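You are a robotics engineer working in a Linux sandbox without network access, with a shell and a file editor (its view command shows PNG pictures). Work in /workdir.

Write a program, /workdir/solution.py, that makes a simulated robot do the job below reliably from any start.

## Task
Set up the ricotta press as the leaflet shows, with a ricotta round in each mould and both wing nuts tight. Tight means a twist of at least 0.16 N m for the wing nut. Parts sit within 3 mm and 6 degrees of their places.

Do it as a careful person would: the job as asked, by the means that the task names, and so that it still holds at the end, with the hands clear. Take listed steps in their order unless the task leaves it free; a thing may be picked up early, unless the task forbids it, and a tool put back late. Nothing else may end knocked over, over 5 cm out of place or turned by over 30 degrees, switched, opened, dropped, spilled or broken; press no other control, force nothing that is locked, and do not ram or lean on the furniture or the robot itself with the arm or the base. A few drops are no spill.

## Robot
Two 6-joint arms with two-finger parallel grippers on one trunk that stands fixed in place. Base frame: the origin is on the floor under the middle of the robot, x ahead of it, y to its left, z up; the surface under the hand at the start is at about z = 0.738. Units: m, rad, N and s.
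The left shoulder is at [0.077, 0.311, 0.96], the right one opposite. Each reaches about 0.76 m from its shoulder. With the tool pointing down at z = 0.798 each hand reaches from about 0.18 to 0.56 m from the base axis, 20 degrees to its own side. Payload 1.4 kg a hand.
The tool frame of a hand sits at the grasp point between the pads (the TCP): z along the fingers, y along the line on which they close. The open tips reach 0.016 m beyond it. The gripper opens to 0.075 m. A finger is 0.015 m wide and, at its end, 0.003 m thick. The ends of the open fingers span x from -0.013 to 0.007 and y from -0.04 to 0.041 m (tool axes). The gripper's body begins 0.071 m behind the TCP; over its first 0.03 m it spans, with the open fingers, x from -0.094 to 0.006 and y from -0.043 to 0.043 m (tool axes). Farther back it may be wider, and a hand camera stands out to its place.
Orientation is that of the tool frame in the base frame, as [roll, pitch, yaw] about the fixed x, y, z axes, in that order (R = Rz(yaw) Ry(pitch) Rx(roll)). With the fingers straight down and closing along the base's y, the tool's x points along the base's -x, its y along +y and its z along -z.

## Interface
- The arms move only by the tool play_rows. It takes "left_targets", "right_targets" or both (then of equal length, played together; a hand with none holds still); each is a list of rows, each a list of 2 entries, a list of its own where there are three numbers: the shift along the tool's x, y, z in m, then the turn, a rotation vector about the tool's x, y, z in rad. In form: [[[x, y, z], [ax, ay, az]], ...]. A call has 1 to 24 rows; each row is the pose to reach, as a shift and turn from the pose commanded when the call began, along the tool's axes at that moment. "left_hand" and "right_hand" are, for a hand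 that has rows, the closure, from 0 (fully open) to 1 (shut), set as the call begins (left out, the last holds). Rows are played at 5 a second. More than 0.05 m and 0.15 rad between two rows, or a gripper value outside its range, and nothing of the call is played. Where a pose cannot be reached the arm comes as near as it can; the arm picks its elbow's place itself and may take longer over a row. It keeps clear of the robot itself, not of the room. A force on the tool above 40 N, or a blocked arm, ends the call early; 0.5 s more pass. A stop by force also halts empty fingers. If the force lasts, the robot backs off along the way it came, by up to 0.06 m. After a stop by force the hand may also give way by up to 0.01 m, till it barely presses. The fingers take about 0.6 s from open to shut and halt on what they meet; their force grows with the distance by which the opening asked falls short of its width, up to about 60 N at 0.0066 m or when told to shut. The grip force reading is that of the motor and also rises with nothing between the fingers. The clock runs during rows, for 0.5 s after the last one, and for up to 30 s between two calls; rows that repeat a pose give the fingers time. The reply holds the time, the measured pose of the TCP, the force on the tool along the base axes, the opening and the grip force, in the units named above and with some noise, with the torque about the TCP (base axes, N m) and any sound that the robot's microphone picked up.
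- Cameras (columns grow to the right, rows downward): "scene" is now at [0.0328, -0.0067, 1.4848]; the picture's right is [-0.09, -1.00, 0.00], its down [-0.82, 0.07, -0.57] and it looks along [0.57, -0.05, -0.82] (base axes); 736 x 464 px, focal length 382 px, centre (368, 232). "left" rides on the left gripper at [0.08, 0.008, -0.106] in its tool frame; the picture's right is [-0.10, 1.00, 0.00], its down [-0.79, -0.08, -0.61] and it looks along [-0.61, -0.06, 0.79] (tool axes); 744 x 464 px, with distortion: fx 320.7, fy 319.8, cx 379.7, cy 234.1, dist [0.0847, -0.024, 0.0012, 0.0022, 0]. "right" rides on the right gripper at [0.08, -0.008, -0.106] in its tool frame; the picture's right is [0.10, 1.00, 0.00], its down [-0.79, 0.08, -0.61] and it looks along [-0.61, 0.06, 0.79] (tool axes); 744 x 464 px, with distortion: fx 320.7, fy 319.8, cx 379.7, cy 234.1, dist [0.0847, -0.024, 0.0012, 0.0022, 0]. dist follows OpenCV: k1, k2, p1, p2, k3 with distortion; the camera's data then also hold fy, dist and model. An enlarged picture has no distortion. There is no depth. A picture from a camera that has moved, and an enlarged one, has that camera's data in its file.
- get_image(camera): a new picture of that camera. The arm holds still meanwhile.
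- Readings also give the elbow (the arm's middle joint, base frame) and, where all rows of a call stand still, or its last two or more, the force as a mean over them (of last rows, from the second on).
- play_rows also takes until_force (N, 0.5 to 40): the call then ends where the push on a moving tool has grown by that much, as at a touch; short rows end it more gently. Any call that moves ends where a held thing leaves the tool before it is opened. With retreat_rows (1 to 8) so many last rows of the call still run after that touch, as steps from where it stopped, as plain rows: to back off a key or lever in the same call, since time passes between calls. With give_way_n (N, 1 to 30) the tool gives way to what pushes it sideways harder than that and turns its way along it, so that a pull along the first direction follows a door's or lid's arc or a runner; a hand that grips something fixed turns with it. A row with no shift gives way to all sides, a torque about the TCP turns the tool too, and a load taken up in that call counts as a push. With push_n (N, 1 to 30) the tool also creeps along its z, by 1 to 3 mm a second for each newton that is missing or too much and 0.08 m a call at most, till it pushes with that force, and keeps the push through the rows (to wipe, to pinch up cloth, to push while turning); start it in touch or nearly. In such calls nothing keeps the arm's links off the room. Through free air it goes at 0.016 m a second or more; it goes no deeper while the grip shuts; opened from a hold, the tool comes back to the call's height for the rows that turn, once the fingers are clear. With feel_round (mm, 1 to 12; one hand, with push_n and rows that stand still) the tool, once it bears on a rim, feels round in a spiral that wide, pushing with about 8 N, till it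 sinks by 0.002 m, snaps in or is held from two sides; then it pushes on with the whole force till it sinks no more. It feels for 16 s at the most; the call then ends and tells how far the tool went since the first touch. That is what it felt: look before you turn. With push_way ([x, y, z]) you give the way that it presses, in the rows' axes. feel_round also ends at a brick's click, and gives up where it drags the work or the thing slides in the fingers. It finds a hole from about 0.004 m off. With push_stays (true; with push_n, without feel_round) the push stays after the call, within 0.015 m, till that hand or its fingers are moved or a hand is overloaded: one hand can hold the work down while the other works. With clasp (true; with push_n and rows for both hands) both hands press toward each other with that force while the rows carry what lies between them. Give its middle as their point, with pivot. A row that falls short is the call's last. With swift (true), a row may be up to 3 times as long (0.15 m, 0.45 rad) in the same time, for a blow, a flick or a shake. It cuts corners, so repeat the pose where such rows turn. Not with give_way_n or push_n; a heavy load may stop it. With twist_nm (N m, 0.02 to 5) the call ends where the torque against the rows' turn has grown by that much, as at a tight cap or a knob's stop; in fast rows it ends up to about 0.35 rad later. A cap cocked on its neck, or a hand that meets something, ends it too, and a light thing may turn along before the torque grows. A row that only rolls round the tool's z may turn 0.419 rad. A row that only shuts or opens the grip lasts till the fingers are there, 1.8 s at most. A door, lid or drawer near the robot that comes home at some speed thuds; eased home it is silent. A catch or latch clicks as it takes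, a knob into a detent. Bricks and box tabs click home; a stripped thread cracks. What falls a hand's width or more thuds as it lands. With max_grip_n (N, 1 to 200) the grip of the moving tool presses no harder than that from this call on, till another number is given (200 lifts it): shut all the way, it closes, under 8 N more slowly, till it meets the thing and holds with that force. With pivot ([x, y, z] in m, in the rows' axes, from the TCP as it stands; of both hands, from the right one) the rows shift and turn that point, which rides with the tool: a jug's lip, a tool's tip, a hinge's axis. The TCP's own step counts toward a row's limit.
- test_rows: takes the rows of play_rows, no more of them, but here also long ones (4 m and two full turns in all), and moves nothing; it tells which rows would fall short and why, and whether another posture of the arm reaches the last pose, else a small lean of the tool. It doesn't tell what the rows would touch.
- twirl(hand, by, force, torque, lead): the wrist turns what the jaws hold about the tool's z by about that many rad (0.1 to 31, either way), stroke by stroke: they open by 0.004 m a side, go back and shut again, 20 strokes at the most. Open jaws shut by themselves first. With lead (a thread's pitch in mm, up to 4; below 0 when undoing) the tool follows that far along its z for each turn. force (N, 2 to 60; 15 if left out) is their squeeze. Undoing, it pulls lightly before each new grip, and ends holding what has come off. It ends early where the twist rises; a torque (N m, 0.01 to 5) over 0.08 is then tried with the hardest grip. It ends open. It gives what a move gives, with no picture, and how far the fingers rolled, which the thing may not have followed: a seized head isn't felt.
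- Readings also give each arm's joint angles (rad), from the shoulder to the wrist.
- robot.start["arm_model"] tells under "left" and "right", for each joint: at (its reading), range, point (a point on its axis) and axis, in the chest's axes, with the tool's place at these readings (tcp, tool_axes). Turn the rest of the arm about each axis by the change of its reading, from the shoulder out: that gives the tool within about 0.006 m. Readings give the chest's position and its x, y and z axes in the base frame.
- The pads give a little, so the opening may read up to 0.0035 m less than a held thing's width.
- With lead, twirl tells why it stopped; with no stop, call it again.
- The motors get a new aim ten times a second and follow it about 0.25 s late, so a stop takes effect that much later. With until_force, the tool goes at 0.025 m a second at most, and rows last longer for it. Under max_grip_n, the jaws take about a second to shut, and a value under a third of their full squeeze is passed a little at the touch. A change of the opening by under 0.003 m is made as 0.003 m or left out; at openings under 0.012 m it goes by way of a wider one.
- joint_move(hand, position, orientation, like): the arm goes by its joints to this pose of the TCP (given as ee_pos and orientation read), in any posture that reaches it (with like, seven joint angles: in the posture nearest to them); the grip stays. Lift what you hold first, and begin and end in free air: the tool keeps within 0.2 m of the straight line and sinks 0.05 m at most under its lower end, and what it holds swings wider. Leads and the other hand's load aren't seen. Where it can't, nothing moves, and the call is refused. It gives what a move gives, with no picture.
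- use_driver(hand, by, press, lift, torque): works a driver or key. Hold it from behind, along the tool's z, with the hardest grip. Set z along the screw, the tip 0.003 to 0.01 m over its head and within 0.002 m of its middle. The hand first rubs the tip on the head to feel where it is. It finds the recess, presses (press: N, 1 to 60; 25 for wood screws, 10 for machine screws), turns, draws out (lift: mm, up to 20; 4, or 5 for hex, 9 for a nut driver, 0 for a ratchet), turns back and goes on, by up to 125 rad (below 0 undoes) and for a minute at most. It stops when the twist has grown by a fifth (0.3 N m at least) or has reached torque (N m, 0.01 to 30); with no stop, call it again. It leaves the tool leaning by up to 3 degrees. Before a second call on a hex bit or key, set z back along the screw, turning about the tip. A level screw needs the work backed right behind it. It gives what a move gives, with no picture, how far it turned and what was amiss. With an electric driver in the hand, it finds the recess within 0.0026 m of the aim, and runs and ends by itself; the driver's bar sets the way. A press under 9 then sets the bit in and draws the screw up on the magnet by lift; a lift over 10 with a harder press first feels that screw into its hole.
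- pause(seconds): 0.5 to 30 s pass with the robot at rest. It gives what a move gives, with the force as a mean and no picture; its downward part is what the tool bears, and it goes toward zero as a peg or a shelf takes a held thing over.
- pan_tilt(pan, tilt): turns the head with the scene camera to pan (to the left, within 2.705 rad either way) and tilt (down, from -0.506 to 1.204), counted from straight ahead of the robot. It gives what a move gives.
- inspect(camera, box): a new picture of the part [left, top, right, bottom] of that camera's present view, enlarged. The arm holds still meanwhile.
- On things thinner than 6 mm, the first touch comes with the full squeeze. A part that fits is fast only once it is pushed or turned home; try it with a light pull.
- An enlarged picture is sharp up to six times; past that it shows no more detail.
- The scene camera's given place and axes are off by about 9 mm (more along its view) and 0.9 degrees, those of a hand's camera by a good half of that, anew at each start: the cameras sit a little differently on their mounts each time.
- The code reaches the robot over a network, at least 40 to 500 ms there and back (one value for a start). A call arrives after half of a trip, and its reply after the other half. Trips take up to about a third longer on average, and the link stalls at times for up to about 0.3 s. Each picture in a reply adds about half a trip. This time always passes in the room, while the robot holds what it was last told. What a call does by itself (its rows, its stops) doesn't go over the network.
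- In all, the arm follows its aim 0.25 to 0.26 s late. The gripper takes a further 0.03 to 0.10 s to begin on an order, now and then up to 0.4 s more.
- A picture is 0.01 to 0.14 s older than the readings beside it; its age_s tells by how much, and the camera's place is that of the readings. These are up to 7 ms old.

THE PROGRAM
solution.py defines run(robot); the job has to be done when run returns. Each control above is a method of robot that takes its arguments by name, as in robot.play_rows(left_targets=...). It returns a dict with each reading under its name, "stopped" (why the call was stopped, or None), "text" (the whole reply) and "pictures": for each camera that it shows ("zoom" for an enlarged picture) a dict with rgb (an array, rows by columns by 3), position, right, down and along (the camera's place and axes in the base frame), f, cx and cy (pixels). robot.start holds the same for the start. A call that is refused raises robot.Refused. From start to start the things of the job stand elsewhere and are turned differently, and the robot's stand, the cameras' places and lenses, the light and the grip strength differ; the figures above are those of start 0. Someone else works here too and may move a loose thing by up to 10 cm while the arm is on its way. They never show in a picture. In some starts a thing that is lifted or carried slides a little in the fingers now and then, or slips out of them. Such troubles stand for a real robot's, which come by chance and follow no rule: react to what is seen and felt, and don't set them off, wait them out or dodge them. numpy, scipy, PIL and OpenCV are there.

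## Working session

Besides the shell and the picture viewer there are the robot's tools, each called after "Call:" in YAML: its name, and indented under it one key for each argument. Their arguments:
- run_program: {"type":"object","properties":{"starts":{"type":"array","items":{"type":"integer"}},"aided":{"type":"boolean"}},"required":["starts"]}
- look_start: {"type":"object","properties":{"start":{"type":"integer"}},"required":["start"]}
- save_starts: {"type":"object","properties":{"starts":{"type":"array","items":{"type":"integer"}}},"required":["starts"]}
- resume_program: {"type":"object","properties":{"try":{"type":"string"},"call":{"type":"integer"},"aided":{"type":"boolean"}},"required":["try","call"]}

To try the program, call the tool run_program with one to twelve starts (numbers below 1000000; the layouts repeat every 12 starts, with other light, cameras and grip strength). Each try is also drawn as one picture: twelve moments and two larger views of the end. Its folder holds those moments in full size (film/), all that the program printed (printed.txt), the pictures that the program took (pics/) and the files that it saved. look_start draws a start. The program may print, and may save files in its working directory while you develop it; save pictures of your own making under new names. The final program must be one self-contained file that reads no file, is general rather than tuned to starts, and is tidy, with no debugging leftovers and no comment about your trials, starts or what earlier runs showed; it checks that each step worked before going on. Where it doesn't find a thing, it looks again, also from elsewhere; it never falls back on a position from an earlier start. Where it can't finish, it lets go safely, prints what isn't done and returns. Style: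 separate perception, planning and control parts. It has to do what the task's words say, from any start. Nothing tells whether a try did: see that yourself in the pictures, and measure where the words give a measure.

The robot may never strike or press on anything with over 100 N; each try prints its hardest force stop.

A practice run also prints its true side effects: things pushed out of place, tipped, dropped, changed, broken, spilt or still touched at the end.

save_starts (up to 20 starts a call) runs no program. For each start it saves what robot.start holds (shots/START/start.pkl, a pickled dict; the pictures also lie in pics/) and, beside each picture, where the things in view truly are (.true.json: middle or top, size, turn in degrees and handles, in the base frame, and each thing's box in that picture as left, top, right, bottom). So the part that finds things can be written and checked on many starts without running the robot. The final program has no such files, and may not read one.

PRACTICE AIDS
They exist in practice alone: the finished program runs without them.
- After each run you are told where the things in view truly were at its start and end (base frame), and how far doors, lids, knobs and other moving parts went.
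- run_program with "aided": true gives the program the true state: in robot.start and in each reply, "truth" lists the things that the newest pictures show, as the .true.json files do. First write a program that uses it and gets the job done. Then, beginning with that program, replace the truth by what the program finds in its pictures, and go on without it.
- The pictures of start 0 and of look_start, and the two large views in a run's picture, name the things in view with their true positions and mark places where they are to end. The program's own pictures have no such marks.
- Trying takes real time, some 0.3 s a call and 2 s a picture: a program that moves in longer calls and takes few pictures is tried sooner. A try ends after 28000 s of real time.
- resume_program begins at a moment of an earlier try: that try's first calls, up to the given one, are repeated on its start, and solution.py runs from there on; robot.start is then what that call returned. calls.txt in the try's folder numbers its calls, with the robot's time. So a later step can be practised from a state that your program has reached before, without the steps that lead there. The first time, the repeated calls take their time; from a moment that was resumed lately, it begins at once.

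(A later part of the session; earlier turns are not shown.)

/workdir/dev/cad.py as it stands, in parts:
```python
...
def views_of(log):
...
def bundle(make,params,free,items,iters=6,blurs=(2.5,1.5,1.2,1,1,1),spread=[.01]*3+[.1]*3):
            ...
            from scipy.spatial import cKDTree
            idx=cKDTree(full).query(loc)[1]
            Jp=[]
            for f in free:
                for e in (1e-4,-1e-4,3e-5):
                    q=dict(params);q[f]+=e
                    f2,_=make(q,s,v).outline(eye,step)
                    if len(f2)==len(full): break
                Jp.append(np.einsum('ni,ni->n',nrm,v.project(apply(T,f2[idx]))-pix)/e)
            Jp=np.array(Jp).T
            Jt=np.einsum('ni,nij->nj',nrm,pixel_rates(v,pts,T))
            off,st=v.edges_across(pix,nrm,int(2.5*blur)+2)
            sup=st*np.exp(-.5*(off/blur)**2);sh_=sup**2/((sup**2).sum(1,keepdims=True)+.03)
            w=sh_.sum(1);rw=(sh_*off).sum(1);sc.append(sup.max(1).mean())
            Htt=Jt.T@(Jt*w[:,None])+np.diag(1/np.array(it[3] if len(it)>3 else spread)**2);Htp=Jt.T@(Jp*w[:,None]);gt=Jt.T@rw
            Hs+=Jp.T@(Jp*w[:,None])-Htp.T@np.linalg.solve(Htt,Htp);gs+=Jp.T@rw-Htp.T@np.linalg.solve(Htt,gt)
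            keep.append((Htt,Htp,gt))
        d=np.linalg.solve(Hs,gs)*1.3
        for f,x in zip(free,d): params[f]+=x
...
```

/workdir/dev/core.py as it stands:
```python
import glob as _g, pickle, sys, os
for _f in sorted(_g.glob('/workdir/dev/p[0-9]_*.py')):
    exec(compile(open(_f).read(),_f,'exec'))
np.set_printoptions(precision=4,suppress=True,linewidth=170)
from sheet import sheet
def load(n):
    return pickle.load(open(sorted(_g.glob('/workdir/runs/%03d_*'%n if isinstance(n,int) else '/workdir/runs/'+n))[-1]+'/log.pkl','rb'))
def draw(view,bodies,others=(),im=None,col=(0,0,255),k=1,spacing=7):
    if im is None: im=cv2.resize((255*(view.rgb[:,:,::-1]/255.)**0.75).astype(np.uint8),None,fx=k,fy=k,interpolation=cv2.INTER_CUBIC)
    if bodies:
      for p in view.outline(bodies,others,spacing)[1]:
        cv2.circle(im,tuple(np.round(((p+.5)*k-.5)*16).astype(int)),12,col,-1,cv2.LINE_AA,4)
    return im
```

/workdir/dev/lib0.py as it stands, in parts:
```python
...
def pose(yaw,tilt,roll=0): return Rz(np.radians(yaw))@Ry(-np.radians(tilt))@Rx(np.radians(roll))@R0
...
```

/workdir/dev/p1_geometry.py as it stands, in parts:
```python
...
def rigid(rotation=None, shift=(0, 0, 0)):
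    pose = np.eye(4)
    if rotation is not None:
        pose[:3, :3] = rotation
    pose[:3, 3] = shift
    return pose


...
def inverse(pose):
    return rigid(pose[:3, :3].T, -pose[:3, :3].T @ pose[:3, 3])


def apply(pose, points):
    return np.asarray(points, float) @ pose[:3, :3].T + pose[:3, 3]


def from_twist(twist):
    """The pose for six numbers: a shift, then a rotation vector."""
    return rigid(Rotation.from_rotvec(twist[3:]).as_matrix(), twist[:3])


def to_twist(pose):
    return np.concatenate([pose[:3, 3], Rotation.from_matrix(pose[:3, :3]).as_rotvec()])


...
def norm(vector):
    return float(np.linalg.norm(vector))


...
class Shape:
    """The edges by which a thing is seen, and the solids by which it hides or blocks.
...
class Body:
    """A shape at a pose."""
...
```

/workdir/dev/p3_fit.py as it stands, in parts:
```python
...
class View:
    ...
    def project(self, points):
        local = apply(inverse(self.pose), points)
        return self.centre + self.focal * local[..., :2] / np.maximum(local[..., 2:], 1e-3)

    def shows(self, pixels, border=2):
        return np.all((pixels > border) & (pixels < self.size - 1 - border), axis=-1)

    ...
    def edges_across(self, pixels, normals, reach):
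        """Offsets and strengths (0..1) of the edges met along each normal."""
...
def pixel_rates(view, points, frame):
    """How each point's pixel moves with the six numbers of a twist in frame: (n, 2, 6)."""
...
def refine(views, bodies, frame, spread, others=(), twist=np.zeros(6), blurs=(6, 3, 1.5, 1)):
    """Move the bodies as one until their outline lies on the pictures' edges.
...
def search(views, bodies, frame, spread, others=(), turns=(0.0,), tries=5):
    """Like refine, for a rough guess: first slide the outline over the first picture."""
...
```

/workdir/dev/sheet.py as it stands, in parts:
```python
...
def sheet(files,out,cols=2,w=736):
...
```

View /tmp/a.png

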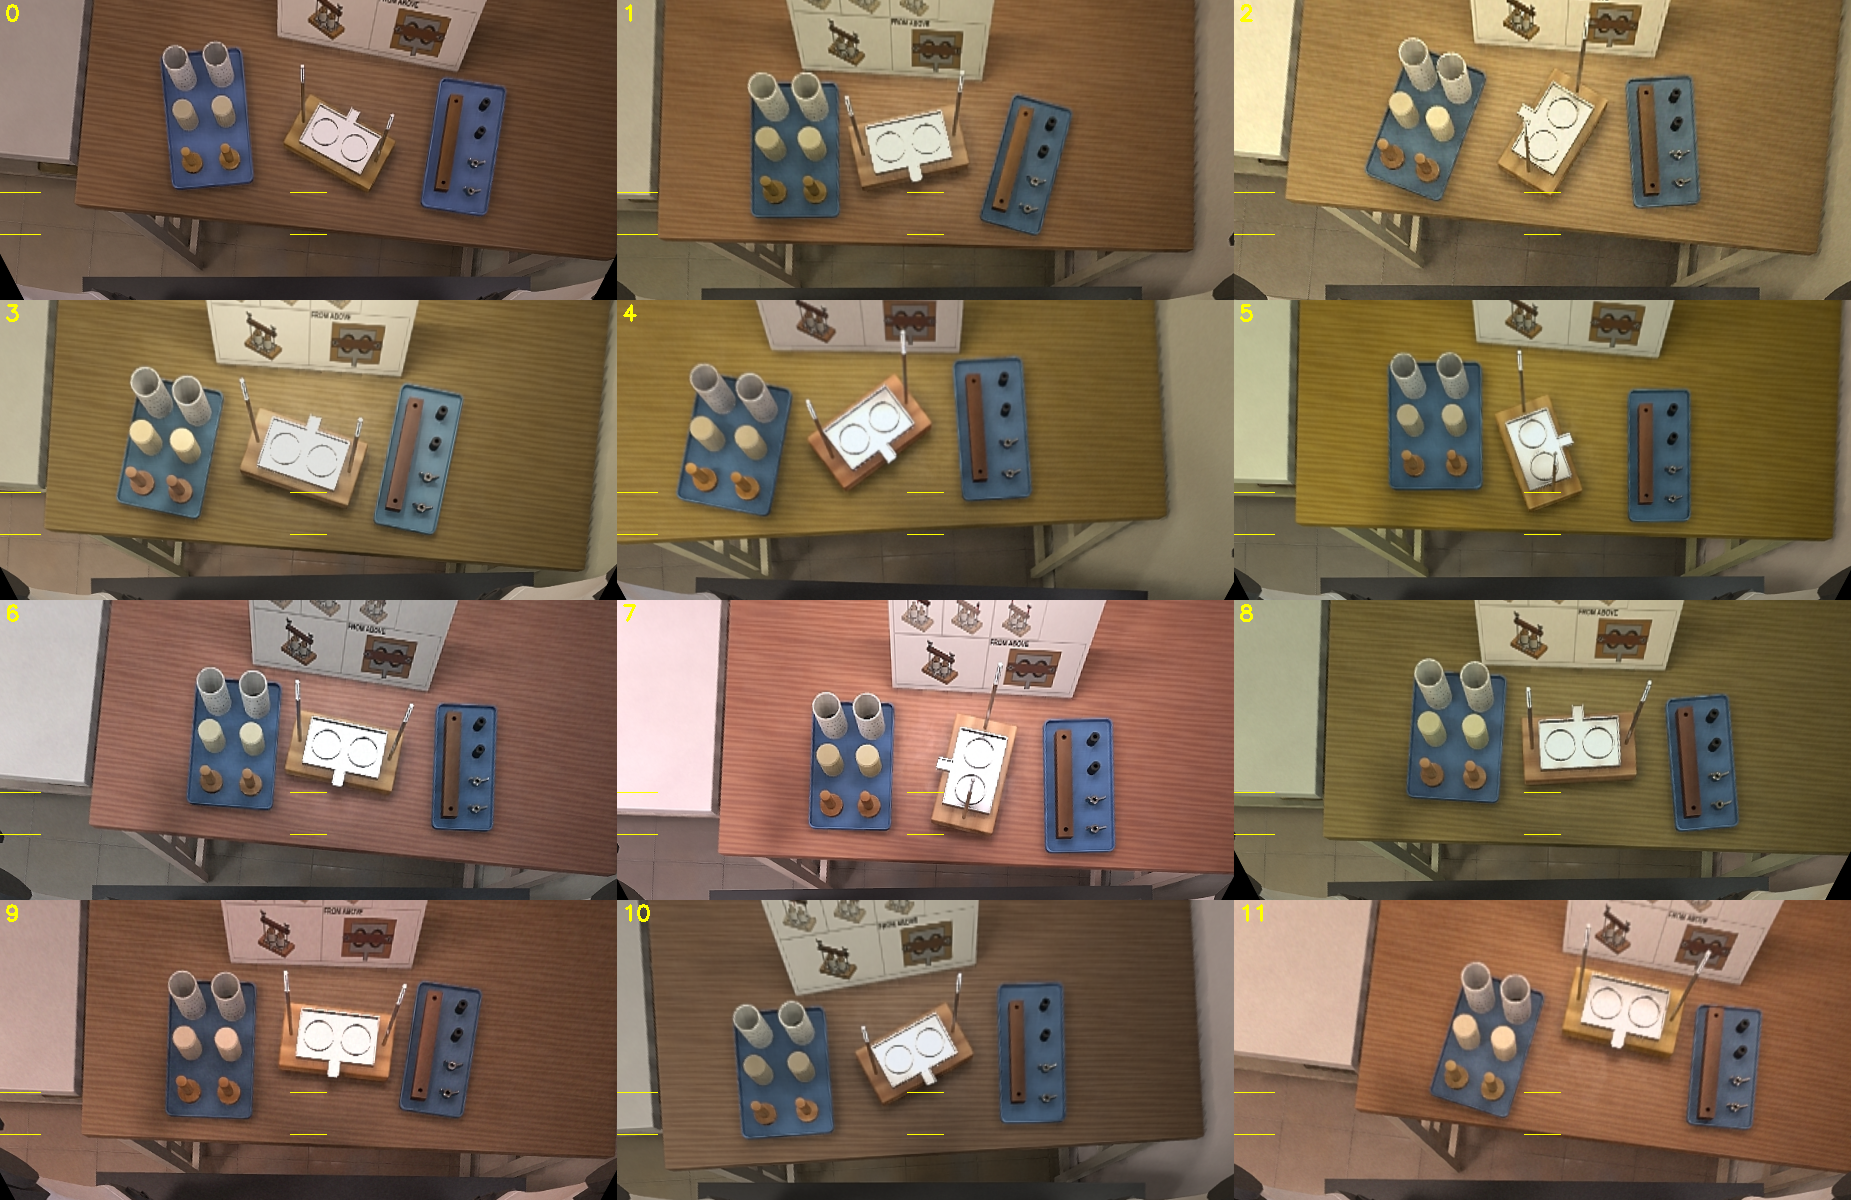

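```bash
cd /workdir && python - <<'EOF'
import sys; sys.path.insert(0,'/workdir/dev')
from cad import *
ims=[]
for n,side in ((0,'left'),(10,'right'),(7,'left')):
    vs=[v for v in views_of(load('009_start%d'%n)) if v.cam==side]
    for v in (vs[0],vs[1],vs[3]):
        ims.append((255*(v.rgb[:,:,::-1]/255.)**0.5).astype(np.uint8))
    print([v.opening for v in vs])
sheet(ims,'/tmp/a.png',3,640)
EOF
```

```text
[0.0751, 0.0381, 0.0189, 0.0]
[0.0749, 0.038, 0.019, 0.0]
[0.0749, 0.038, 0.019, 0.0]
```

View /tmp/a.png

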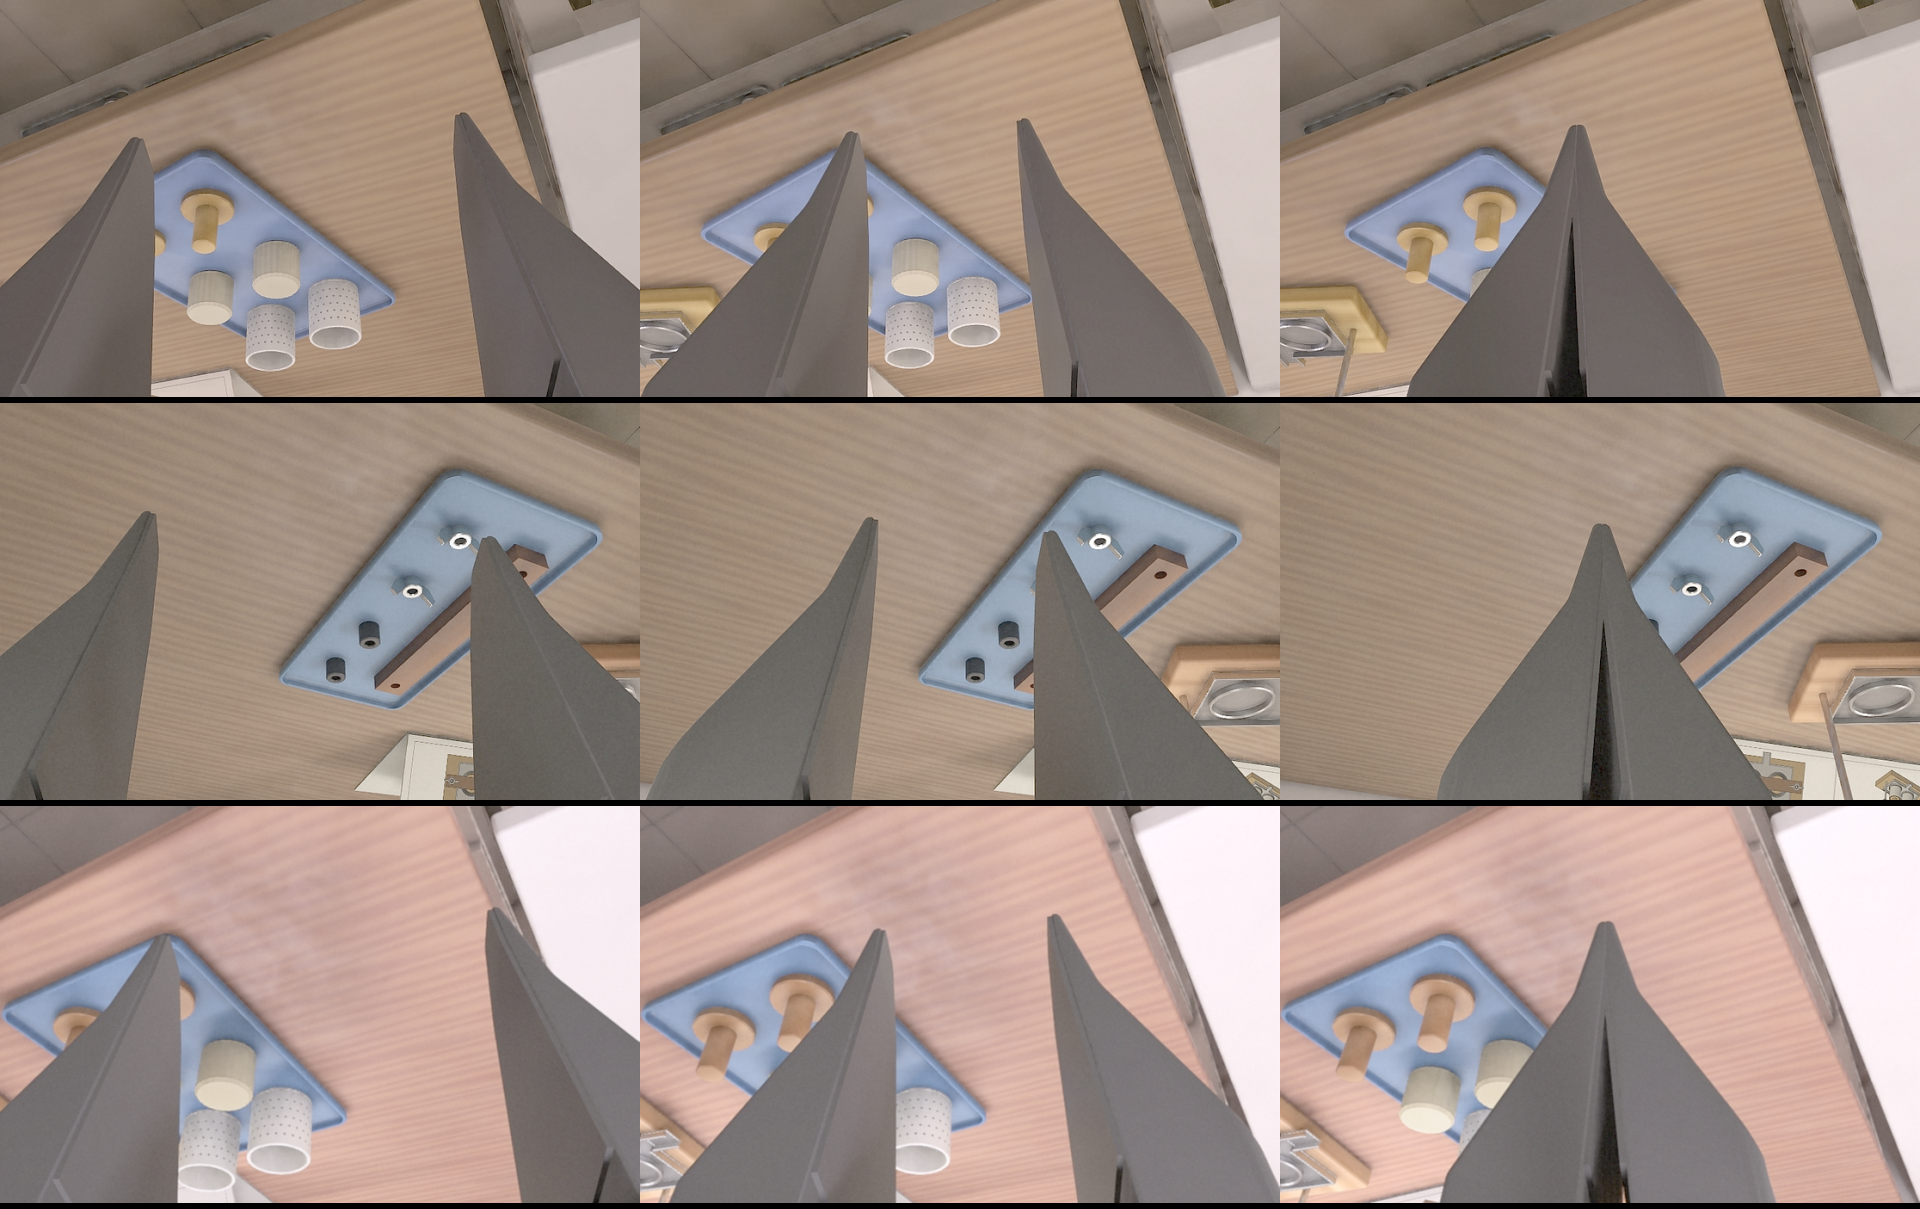

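```bash
cd /workdir && cat > /tmp/f2.py <<'EOF'
import sys; sys.path.insert(0,'/workdir/dev')
from cad import *
groups={}
for n in range(12):
    for v in views_of(load('009_start%d'%n)):
        if v.cam!='scene':
            v.pose=inverse(v.tool)@v.pose;groups.setdefault((n,v.cam),[]).append(v)
def fing(p,o):
    L=[]
    for sg in(-1,1):
        P=lambda x,t,z:(x*MM,sg*(o/2+t*MM),z*MM)
        L.append([P(p['x0'],p['t0'],13),P(p['x1'],p['t1'],p['z1']),P(p['x2'],p['t2'],-33)])
        L.append([P(p['xt'],0.2,p['zt']),P(p['xt'],1.8,p['zt'])])
        if o>0.015: L.append([P(p['x3'],p['g3'],12),P(p['x4'],p['g4'],p['z4']),P(p['x5'],p['g5'],-20)])
    return Shape(lines=L)
def fit(p,free,blurs,poses=None):
  if poses is None:
   poses={}
   for k,vs in groups.items():
    v=[v for v in vs if v.opening>0.07][0]
    poses[k]=search([v],[Body(fing(p,v.opening),np.eye(4))],rigid(None,v.eye),[.004]*3+[.008]*3,tries=8).motion
  for blur in blurs:
    nf=len(free);N=nf+6*len(groups);Hs=np.zeros((N,N));gs=np.zeros(N);sc=[]
    Hs[:nf,:nf]+=np.eye(nf)*0.3
    for gi,(k,vs) in enumerate(groups.items()):
        T=poses[k];sl=slice(nf+6*gi,nf+6*gi+6);fr=rigid(None,vs[0].eye);pr=1/np.array([.003]*3+[.006]*3)**2*3
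        Hs[sl,sl]+=np.diag(pr);gs[sl]-=pr*to_twist(inverse(fr)@T@fr);s1=[]
        for v in vs:
            sh=fing(p,v.opening);ts=np.linspace(.08,.92,10)
            pts=lambda sh:np.vstack([a+np.outer(ts,b-a) for a,b in sh.segments])
            W=apply(T,pts(sh));px=v.project(W);tan=np.repeat([b-a for a,b in sh.segments],len(ts),axis=0)@T[:3,:3].T
            t=v.project(W+1e-3*tan)-px;t/=np.linalg.norm(t,axis=1,keepdims=True);n=np.column_stack([-t[:,1],t[:,0]]);m=v.shows(px)
            J=np.zeros((len(W),N));J[:,sl]=np.einsum('ni,nij->nj',n,pixel_rates(v,W,T@fr))
            for j,f in enumerate(free):
                q=dict(p);q[f]+=1e-3;J[:,j]=np.einsum('ni,ni->n',n,v.project(apply(T,pts(fing(q,v.opening))))-px)/1e-3
            off,st=v.edges_across(px,n,int(2.5*blur)+2);sup=st**2*np.exp(-.5*(off/blur)**2)*m[:,None];s2=sup**2/((sup**2).sum(1,keepdims=True)+.01)
            Hs+=J.T@(J*s2.sum(1)[:,None]);gs+=J.T@(s2*off).sum(1);s1.append(np.sqrt(sup.max(1)[m]).mean())
        sc.append(np.mean(s1))
    d=np.linalg.solve(Hs,gs)
    for f,x in zip(free,d): p[f]+=x
    for gi,k in enumerate(groups):
        fr=rigid(None,groups[k][0].eye);poses[k]=poses[k]@fr@from_twist(d[nf+6*gi:nf+6*gi+6])@inverse(fr)
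  print('%.3f'%np.mean(sc),{k:round(float(x),2) for k,x in p.items()});print(np.round(sc,2))
  tw=np.array([to_twist(inverse(rigid(None,groups[k][0].eye))@T@rigid(None,groups[k][0].eye))*[1e3,1e3,1e3,57.3,57.3,57.3] for k,T in poses.items()])
  print('mean',tw.mean(0),'sd',tw.std(0))
  return poses
p=dict(x0=7,t0=2.1,x1=7,t1=6.4,z1=-11.8,x2=7.5,t2=15,xt=7,zt=15.1,x3=-11,g3=0,x4=-18.6,z4=4.4,g4=0,x5=-40,g5=1)
free=[k for k in p if k not in ('xt',)]
poses=fit(p,free,[10,8,8,6,6,5,4,4,3,3,2,2,2,1.5,1.5,1,1])
poses=fit(p,free,[4,3,3,2,2,2,1.5,1.5,1,1,1,1])
ims=[draw(v,[Body(fing(p,v.opening),poses[k])],k=1,spacing=5)[100:,:] for k in list(groups)[::9] for v in groups[k][:1]+groups[k][2:3]]
cv2.imwrite('/tmp/a.png',np.vstack([np.hstack(ims[i:i+2]) for i in range(0,6,2)]))
pickle.dump((p,poses),open('/tmp/fing.pkl','wb'))
EOF
python /tmp/f2.py
```

```text
0.604 {'x0': 7.11, 't0': 2.72, 'x1': 7.12, 't1': 7.31, 'z1': -12.62, 'x2': 8.72, 't2': 14.38, 'xt': 7.0, 'zt': 14.69, 'x3': -8.5, 'g3': 0.05, 'x4': -17.48, 'z4': 1.96, 'g4': 0.06, 'x5': -36.91, 'g5': 1.33}
[0.57 0.6  0.65 0.58 0.64 0.58 0.63 0.6  0.63 0.66 0.58 0.61 0.57 0.62 0.62 0.62 0.57 0.61 0.6  0.61 0.61 0.58 0.57 0.56]
mean [-0.364  -0.0359  0.0201  0.0315 -0.0093 -0.0327] sd [4.7676 2.6211 6.8886 0.4413 0.257  0.4141]
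0.611 {'x0': 6.59, 't0': 3.4, 'x1': 6.62, 't1': 7.63, 'z1': -11.0, 'x2': 8.1, 't2': 15.38, 'xt': 7.0, 'zt': 15.56, 'x3': -8.21, 'g3': 0.03, 'x4': -17.14, 'z4': 2.19, 'g4': 0.05, 'x5': -37.07, 'g5': 1.38}
[0.61 0.63 0.69 0.62 0.66 0.63 0.66 0.6  0.63 0.66 0.63 0.64 0.59 0.64 0.66 0.64 0.6  0.63 0.63 0.42 0.65 0.63 0.29 0.61]
mean [-0.851  -0.2017  0.018  -0.0295 -0.0232 -0.0891] sd [4.3876 2.5637 6.5263 0.3797 0.2765 0.369 ]
```

View /tmp/a.png

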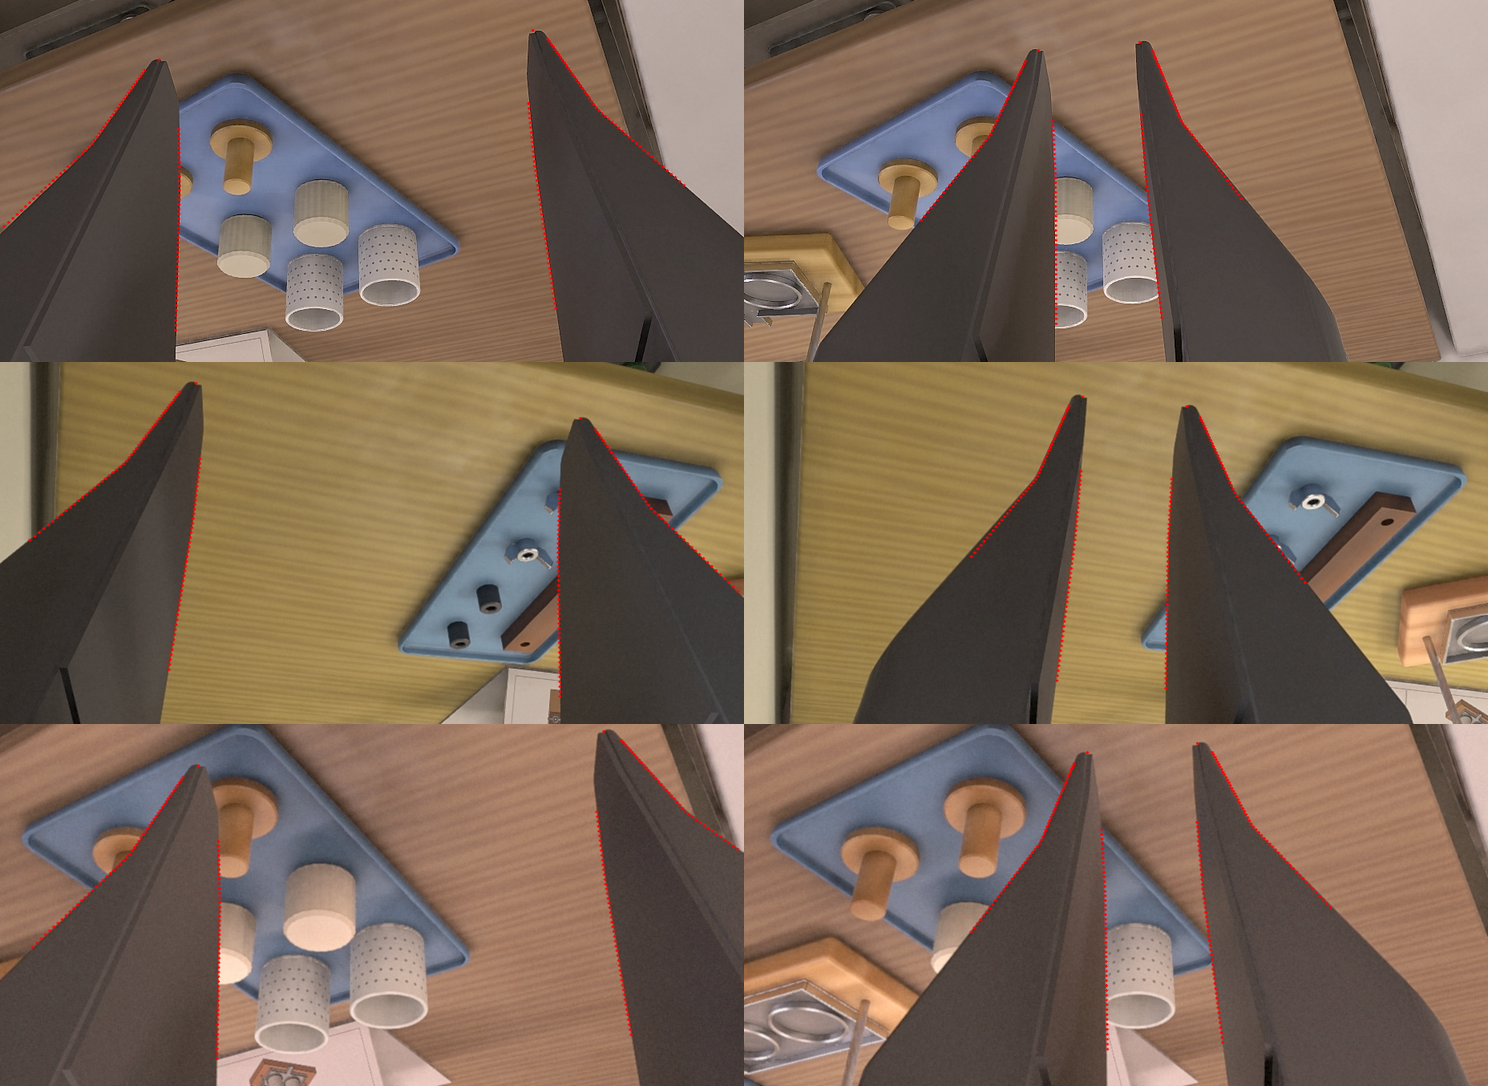

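```bash
cd /workdir && cat > /tmp/f3.py <<'EOF'
exec(open('/tmp/f2.py').read().split("p=dict(x0=7")[0])
p,poses=pickle.load(open('/tmp/fing.pkl','rb'))
def fing(p,o):
    L=[]
    for sg in(-1,1):
        P=lambda x,t,z:(x*MM,sg*(o/2+t*MM),z*MM)
        L.append([P(p['x0'],p['t0'],13),P(p['x1'],p['t1'],p['z1']),P(p['x2'],p['t2'],-30)])
        L.append([P(p['xt'],0.2,p['zt']),P(p['xt'],1.8,p['zt'])])
        if o>0.03: L.append([P(4,p['g2'],15.7),P(p['x3'],p['g3'],15.7),P(p['x4'],p['g4'],p['z4']),P(p['x5'],p['g5'],-20)])
    return Shape(lines=L)
p.update(g2=0,x3=-4,t2=14.2,x2=8)
for k in list(groups):
    if k in((9,'right'),(11,'left')): del groups[k],poses[k]
free=[k for k in p if k not in ('xt',)]
poses=fit(p,free,[4,3,3,2,2,2,1.5,1.5,1,1,1,1,1,1,1,1],poses)
groups={}
for n in range(12):
    for v in views_of(load('009_start%d'%n)):
        if v.cam!='scene':
            v.pose=inverse(v.tool)@v.pose;groups.setdefault((n,v.cam),[]).append(v)
for k,vs in groups.items():
    v=vs[0];b=Body(fing(p,v.opening),np.eye(4));best=None
    for d in (-0.014,0,0.014):
        M=rigid(None,d*v.pose[:3,2]);fr=v.pose
        f=search([v],[b.at(M)],fr,[.003,.003,.008,.007,.007,.007],tries=3)
        f=refine([v],[b],fr,[.003,.003,.009,.007,.007,.007],twist=to_twist(inverse(fr)@f.motion@M@fr),blurs=(6,4,3,2,1.5,1))
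        if best is None or f.merit>best.merit: best=f
    print(k,'%.2f'%best.score,np.round(to_twist(inverse(poses.get(k,best.motion))@best.motion)*[1e3,1e3,1e3,57.3,57.3,57.3],2),np.round(to_twist(inverse(fr)@best.motion@fr)[:3]*1e3,1))
EOF
python /tmp/f3.py
```

```text
0.646 {'x0': 6.3, 't0': 3.36, 'x1': 6.39, 't1': 7.65, 'z1': -11.4, 'x2': 6.56, 't2': 15.27, 'xt': 7.0, 'zt': 14.72, 'x3': -4.66, 'g3': 0.04, 'x4': -17.25, 'z4': 1.92, 'g4': 0.06, 'x5': -36.98, 'g5': 1.38, 'g2': 0.01}
[0.65 0.6  0.7  0.65 0.66 0.65 0.68 0.62 0.63 0.67 0.64 0.65 0.61 0.64 0.67 0.67 0.62 0.62 0.63 0.66 0.66 0.66]
mean [-1.2592 -0.0896  1.4398  0.0299 -0.0089 -0.0255] sd [4.3542 2.5736 5.7189 0.3589 0.1871 0.2946]
(0, 'left') 0.89 [-0.09  0.22 -0.07  0.17  0.05  0.3 ] [-3.8  1.2 11.2]
(0, 'right') 0.89 [ 0.09 -0.08  0.17 -0.04  0.03 -0.04] [ 1.1  1.5 -4.6]
(1, 'left') 0.87 [ 0.02 -0.03  0.19 -0.06  0.05 -0.05] [ 3.3 -1.8  7.2]
(1, 'right') 0.91 [-0.03  0.28 -0.24  0.32 -0.03  0.42] [ 2.7 -0.6  7.8]
(2, 'left') 0.90 [ 0.05 -0.28  0.12 -0.23 -0.05 -0.32] [-2.4 -1.4 15.5]
(2, 'right') 0.87 [-0.04  0.03  0.09  0.   -0.01  0.04] [-1.4  0.4 -5.8]
(3, 'left') 0.88 [ 0.01 -0.   -0.   -0.01 -0.06 -0.01] [-1.  -2.3 -3.7]
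(3, 'right') 0.88 [-0.    0.13 -0.04  0.    0.13  0.04] [-4.6 -1.6 -4.1]
(4, 'left') 0.90 [ 0.07 -0.14 -0.18 -0.14 -0.11 -0.18] [-3.3 -3.5  1.5]
(4, 'right') 0.87 [ 0.1   0.03 -0.12  0.11  0.02  0.11] [1.8 1.2 5.6]
(5, 'left') 0.87 [-0.17  0.07 -0.25  0.08 -0.19  0.05] [1.7 1.5 8.7]
(5, 'right') 0.88 [ 0.02 -0.02 -0.05  0.01 -0.05 -0.  ] [-2.   3.  -6.6]
(6, 'left') 0.89 [-0.2  -0.33 -0.15 -0.34  0.08 -0.37] [2.7 5.6 2.9]
(6, 'right') 0.92 [-0.    0.08  0.17  0.05  0.04  0.08] [-2.5 -0.8 -2.9]
(7, 'left') 0.83 [ 0.03 -0.03  0.08 -0.03 -0.03 -0.02] [ 0.6 -2.5  7.7]
(7, 'right') 0.90 [ 0.08  0.06 -0.05  0.09 -0.01  0.1 ] [ 1.3 -1.7 -4. ]
(8, 'left') 0.86 [-0.04  0.02 -0.41 -0.01  0.01  0.03] [-1.1  1.7  1. ]
(8, 'right') 0.90 [-0.02 -0.05  0.07  0.08 -0.11  0.03] [-0.   0.7 13.9]
(9, 'left') 0.85 [ 0.13  0.1   0.03  0.07 -0.05  0.11] [ 4.1 -3.5 -0.5]
(9, 'right') 0.85 [0. 0. 0. 0. 0. 0.] [  1.8   2.5 -14.1]
(10, 'left') 0.87 [ 0.07 -0.05  0.03 -0.08 -0.02 -0.07] [-0.4 -0.9 -3.9]
(10, 'right') 0.86 [-0.03 -0.21  0.09 -0.19  0.15 -0.25] [-0.7  2.4  3.5]
(11, 'left') 0.89 [0. 0. 0. 0. 0. 0.] [ -0.5   1.6 -17.3]
(11, 'right') 0.84 [-0.01  0.01 -0.09  0.03  0.01  0.07] [ 3.8  3.7 -9.2]
```

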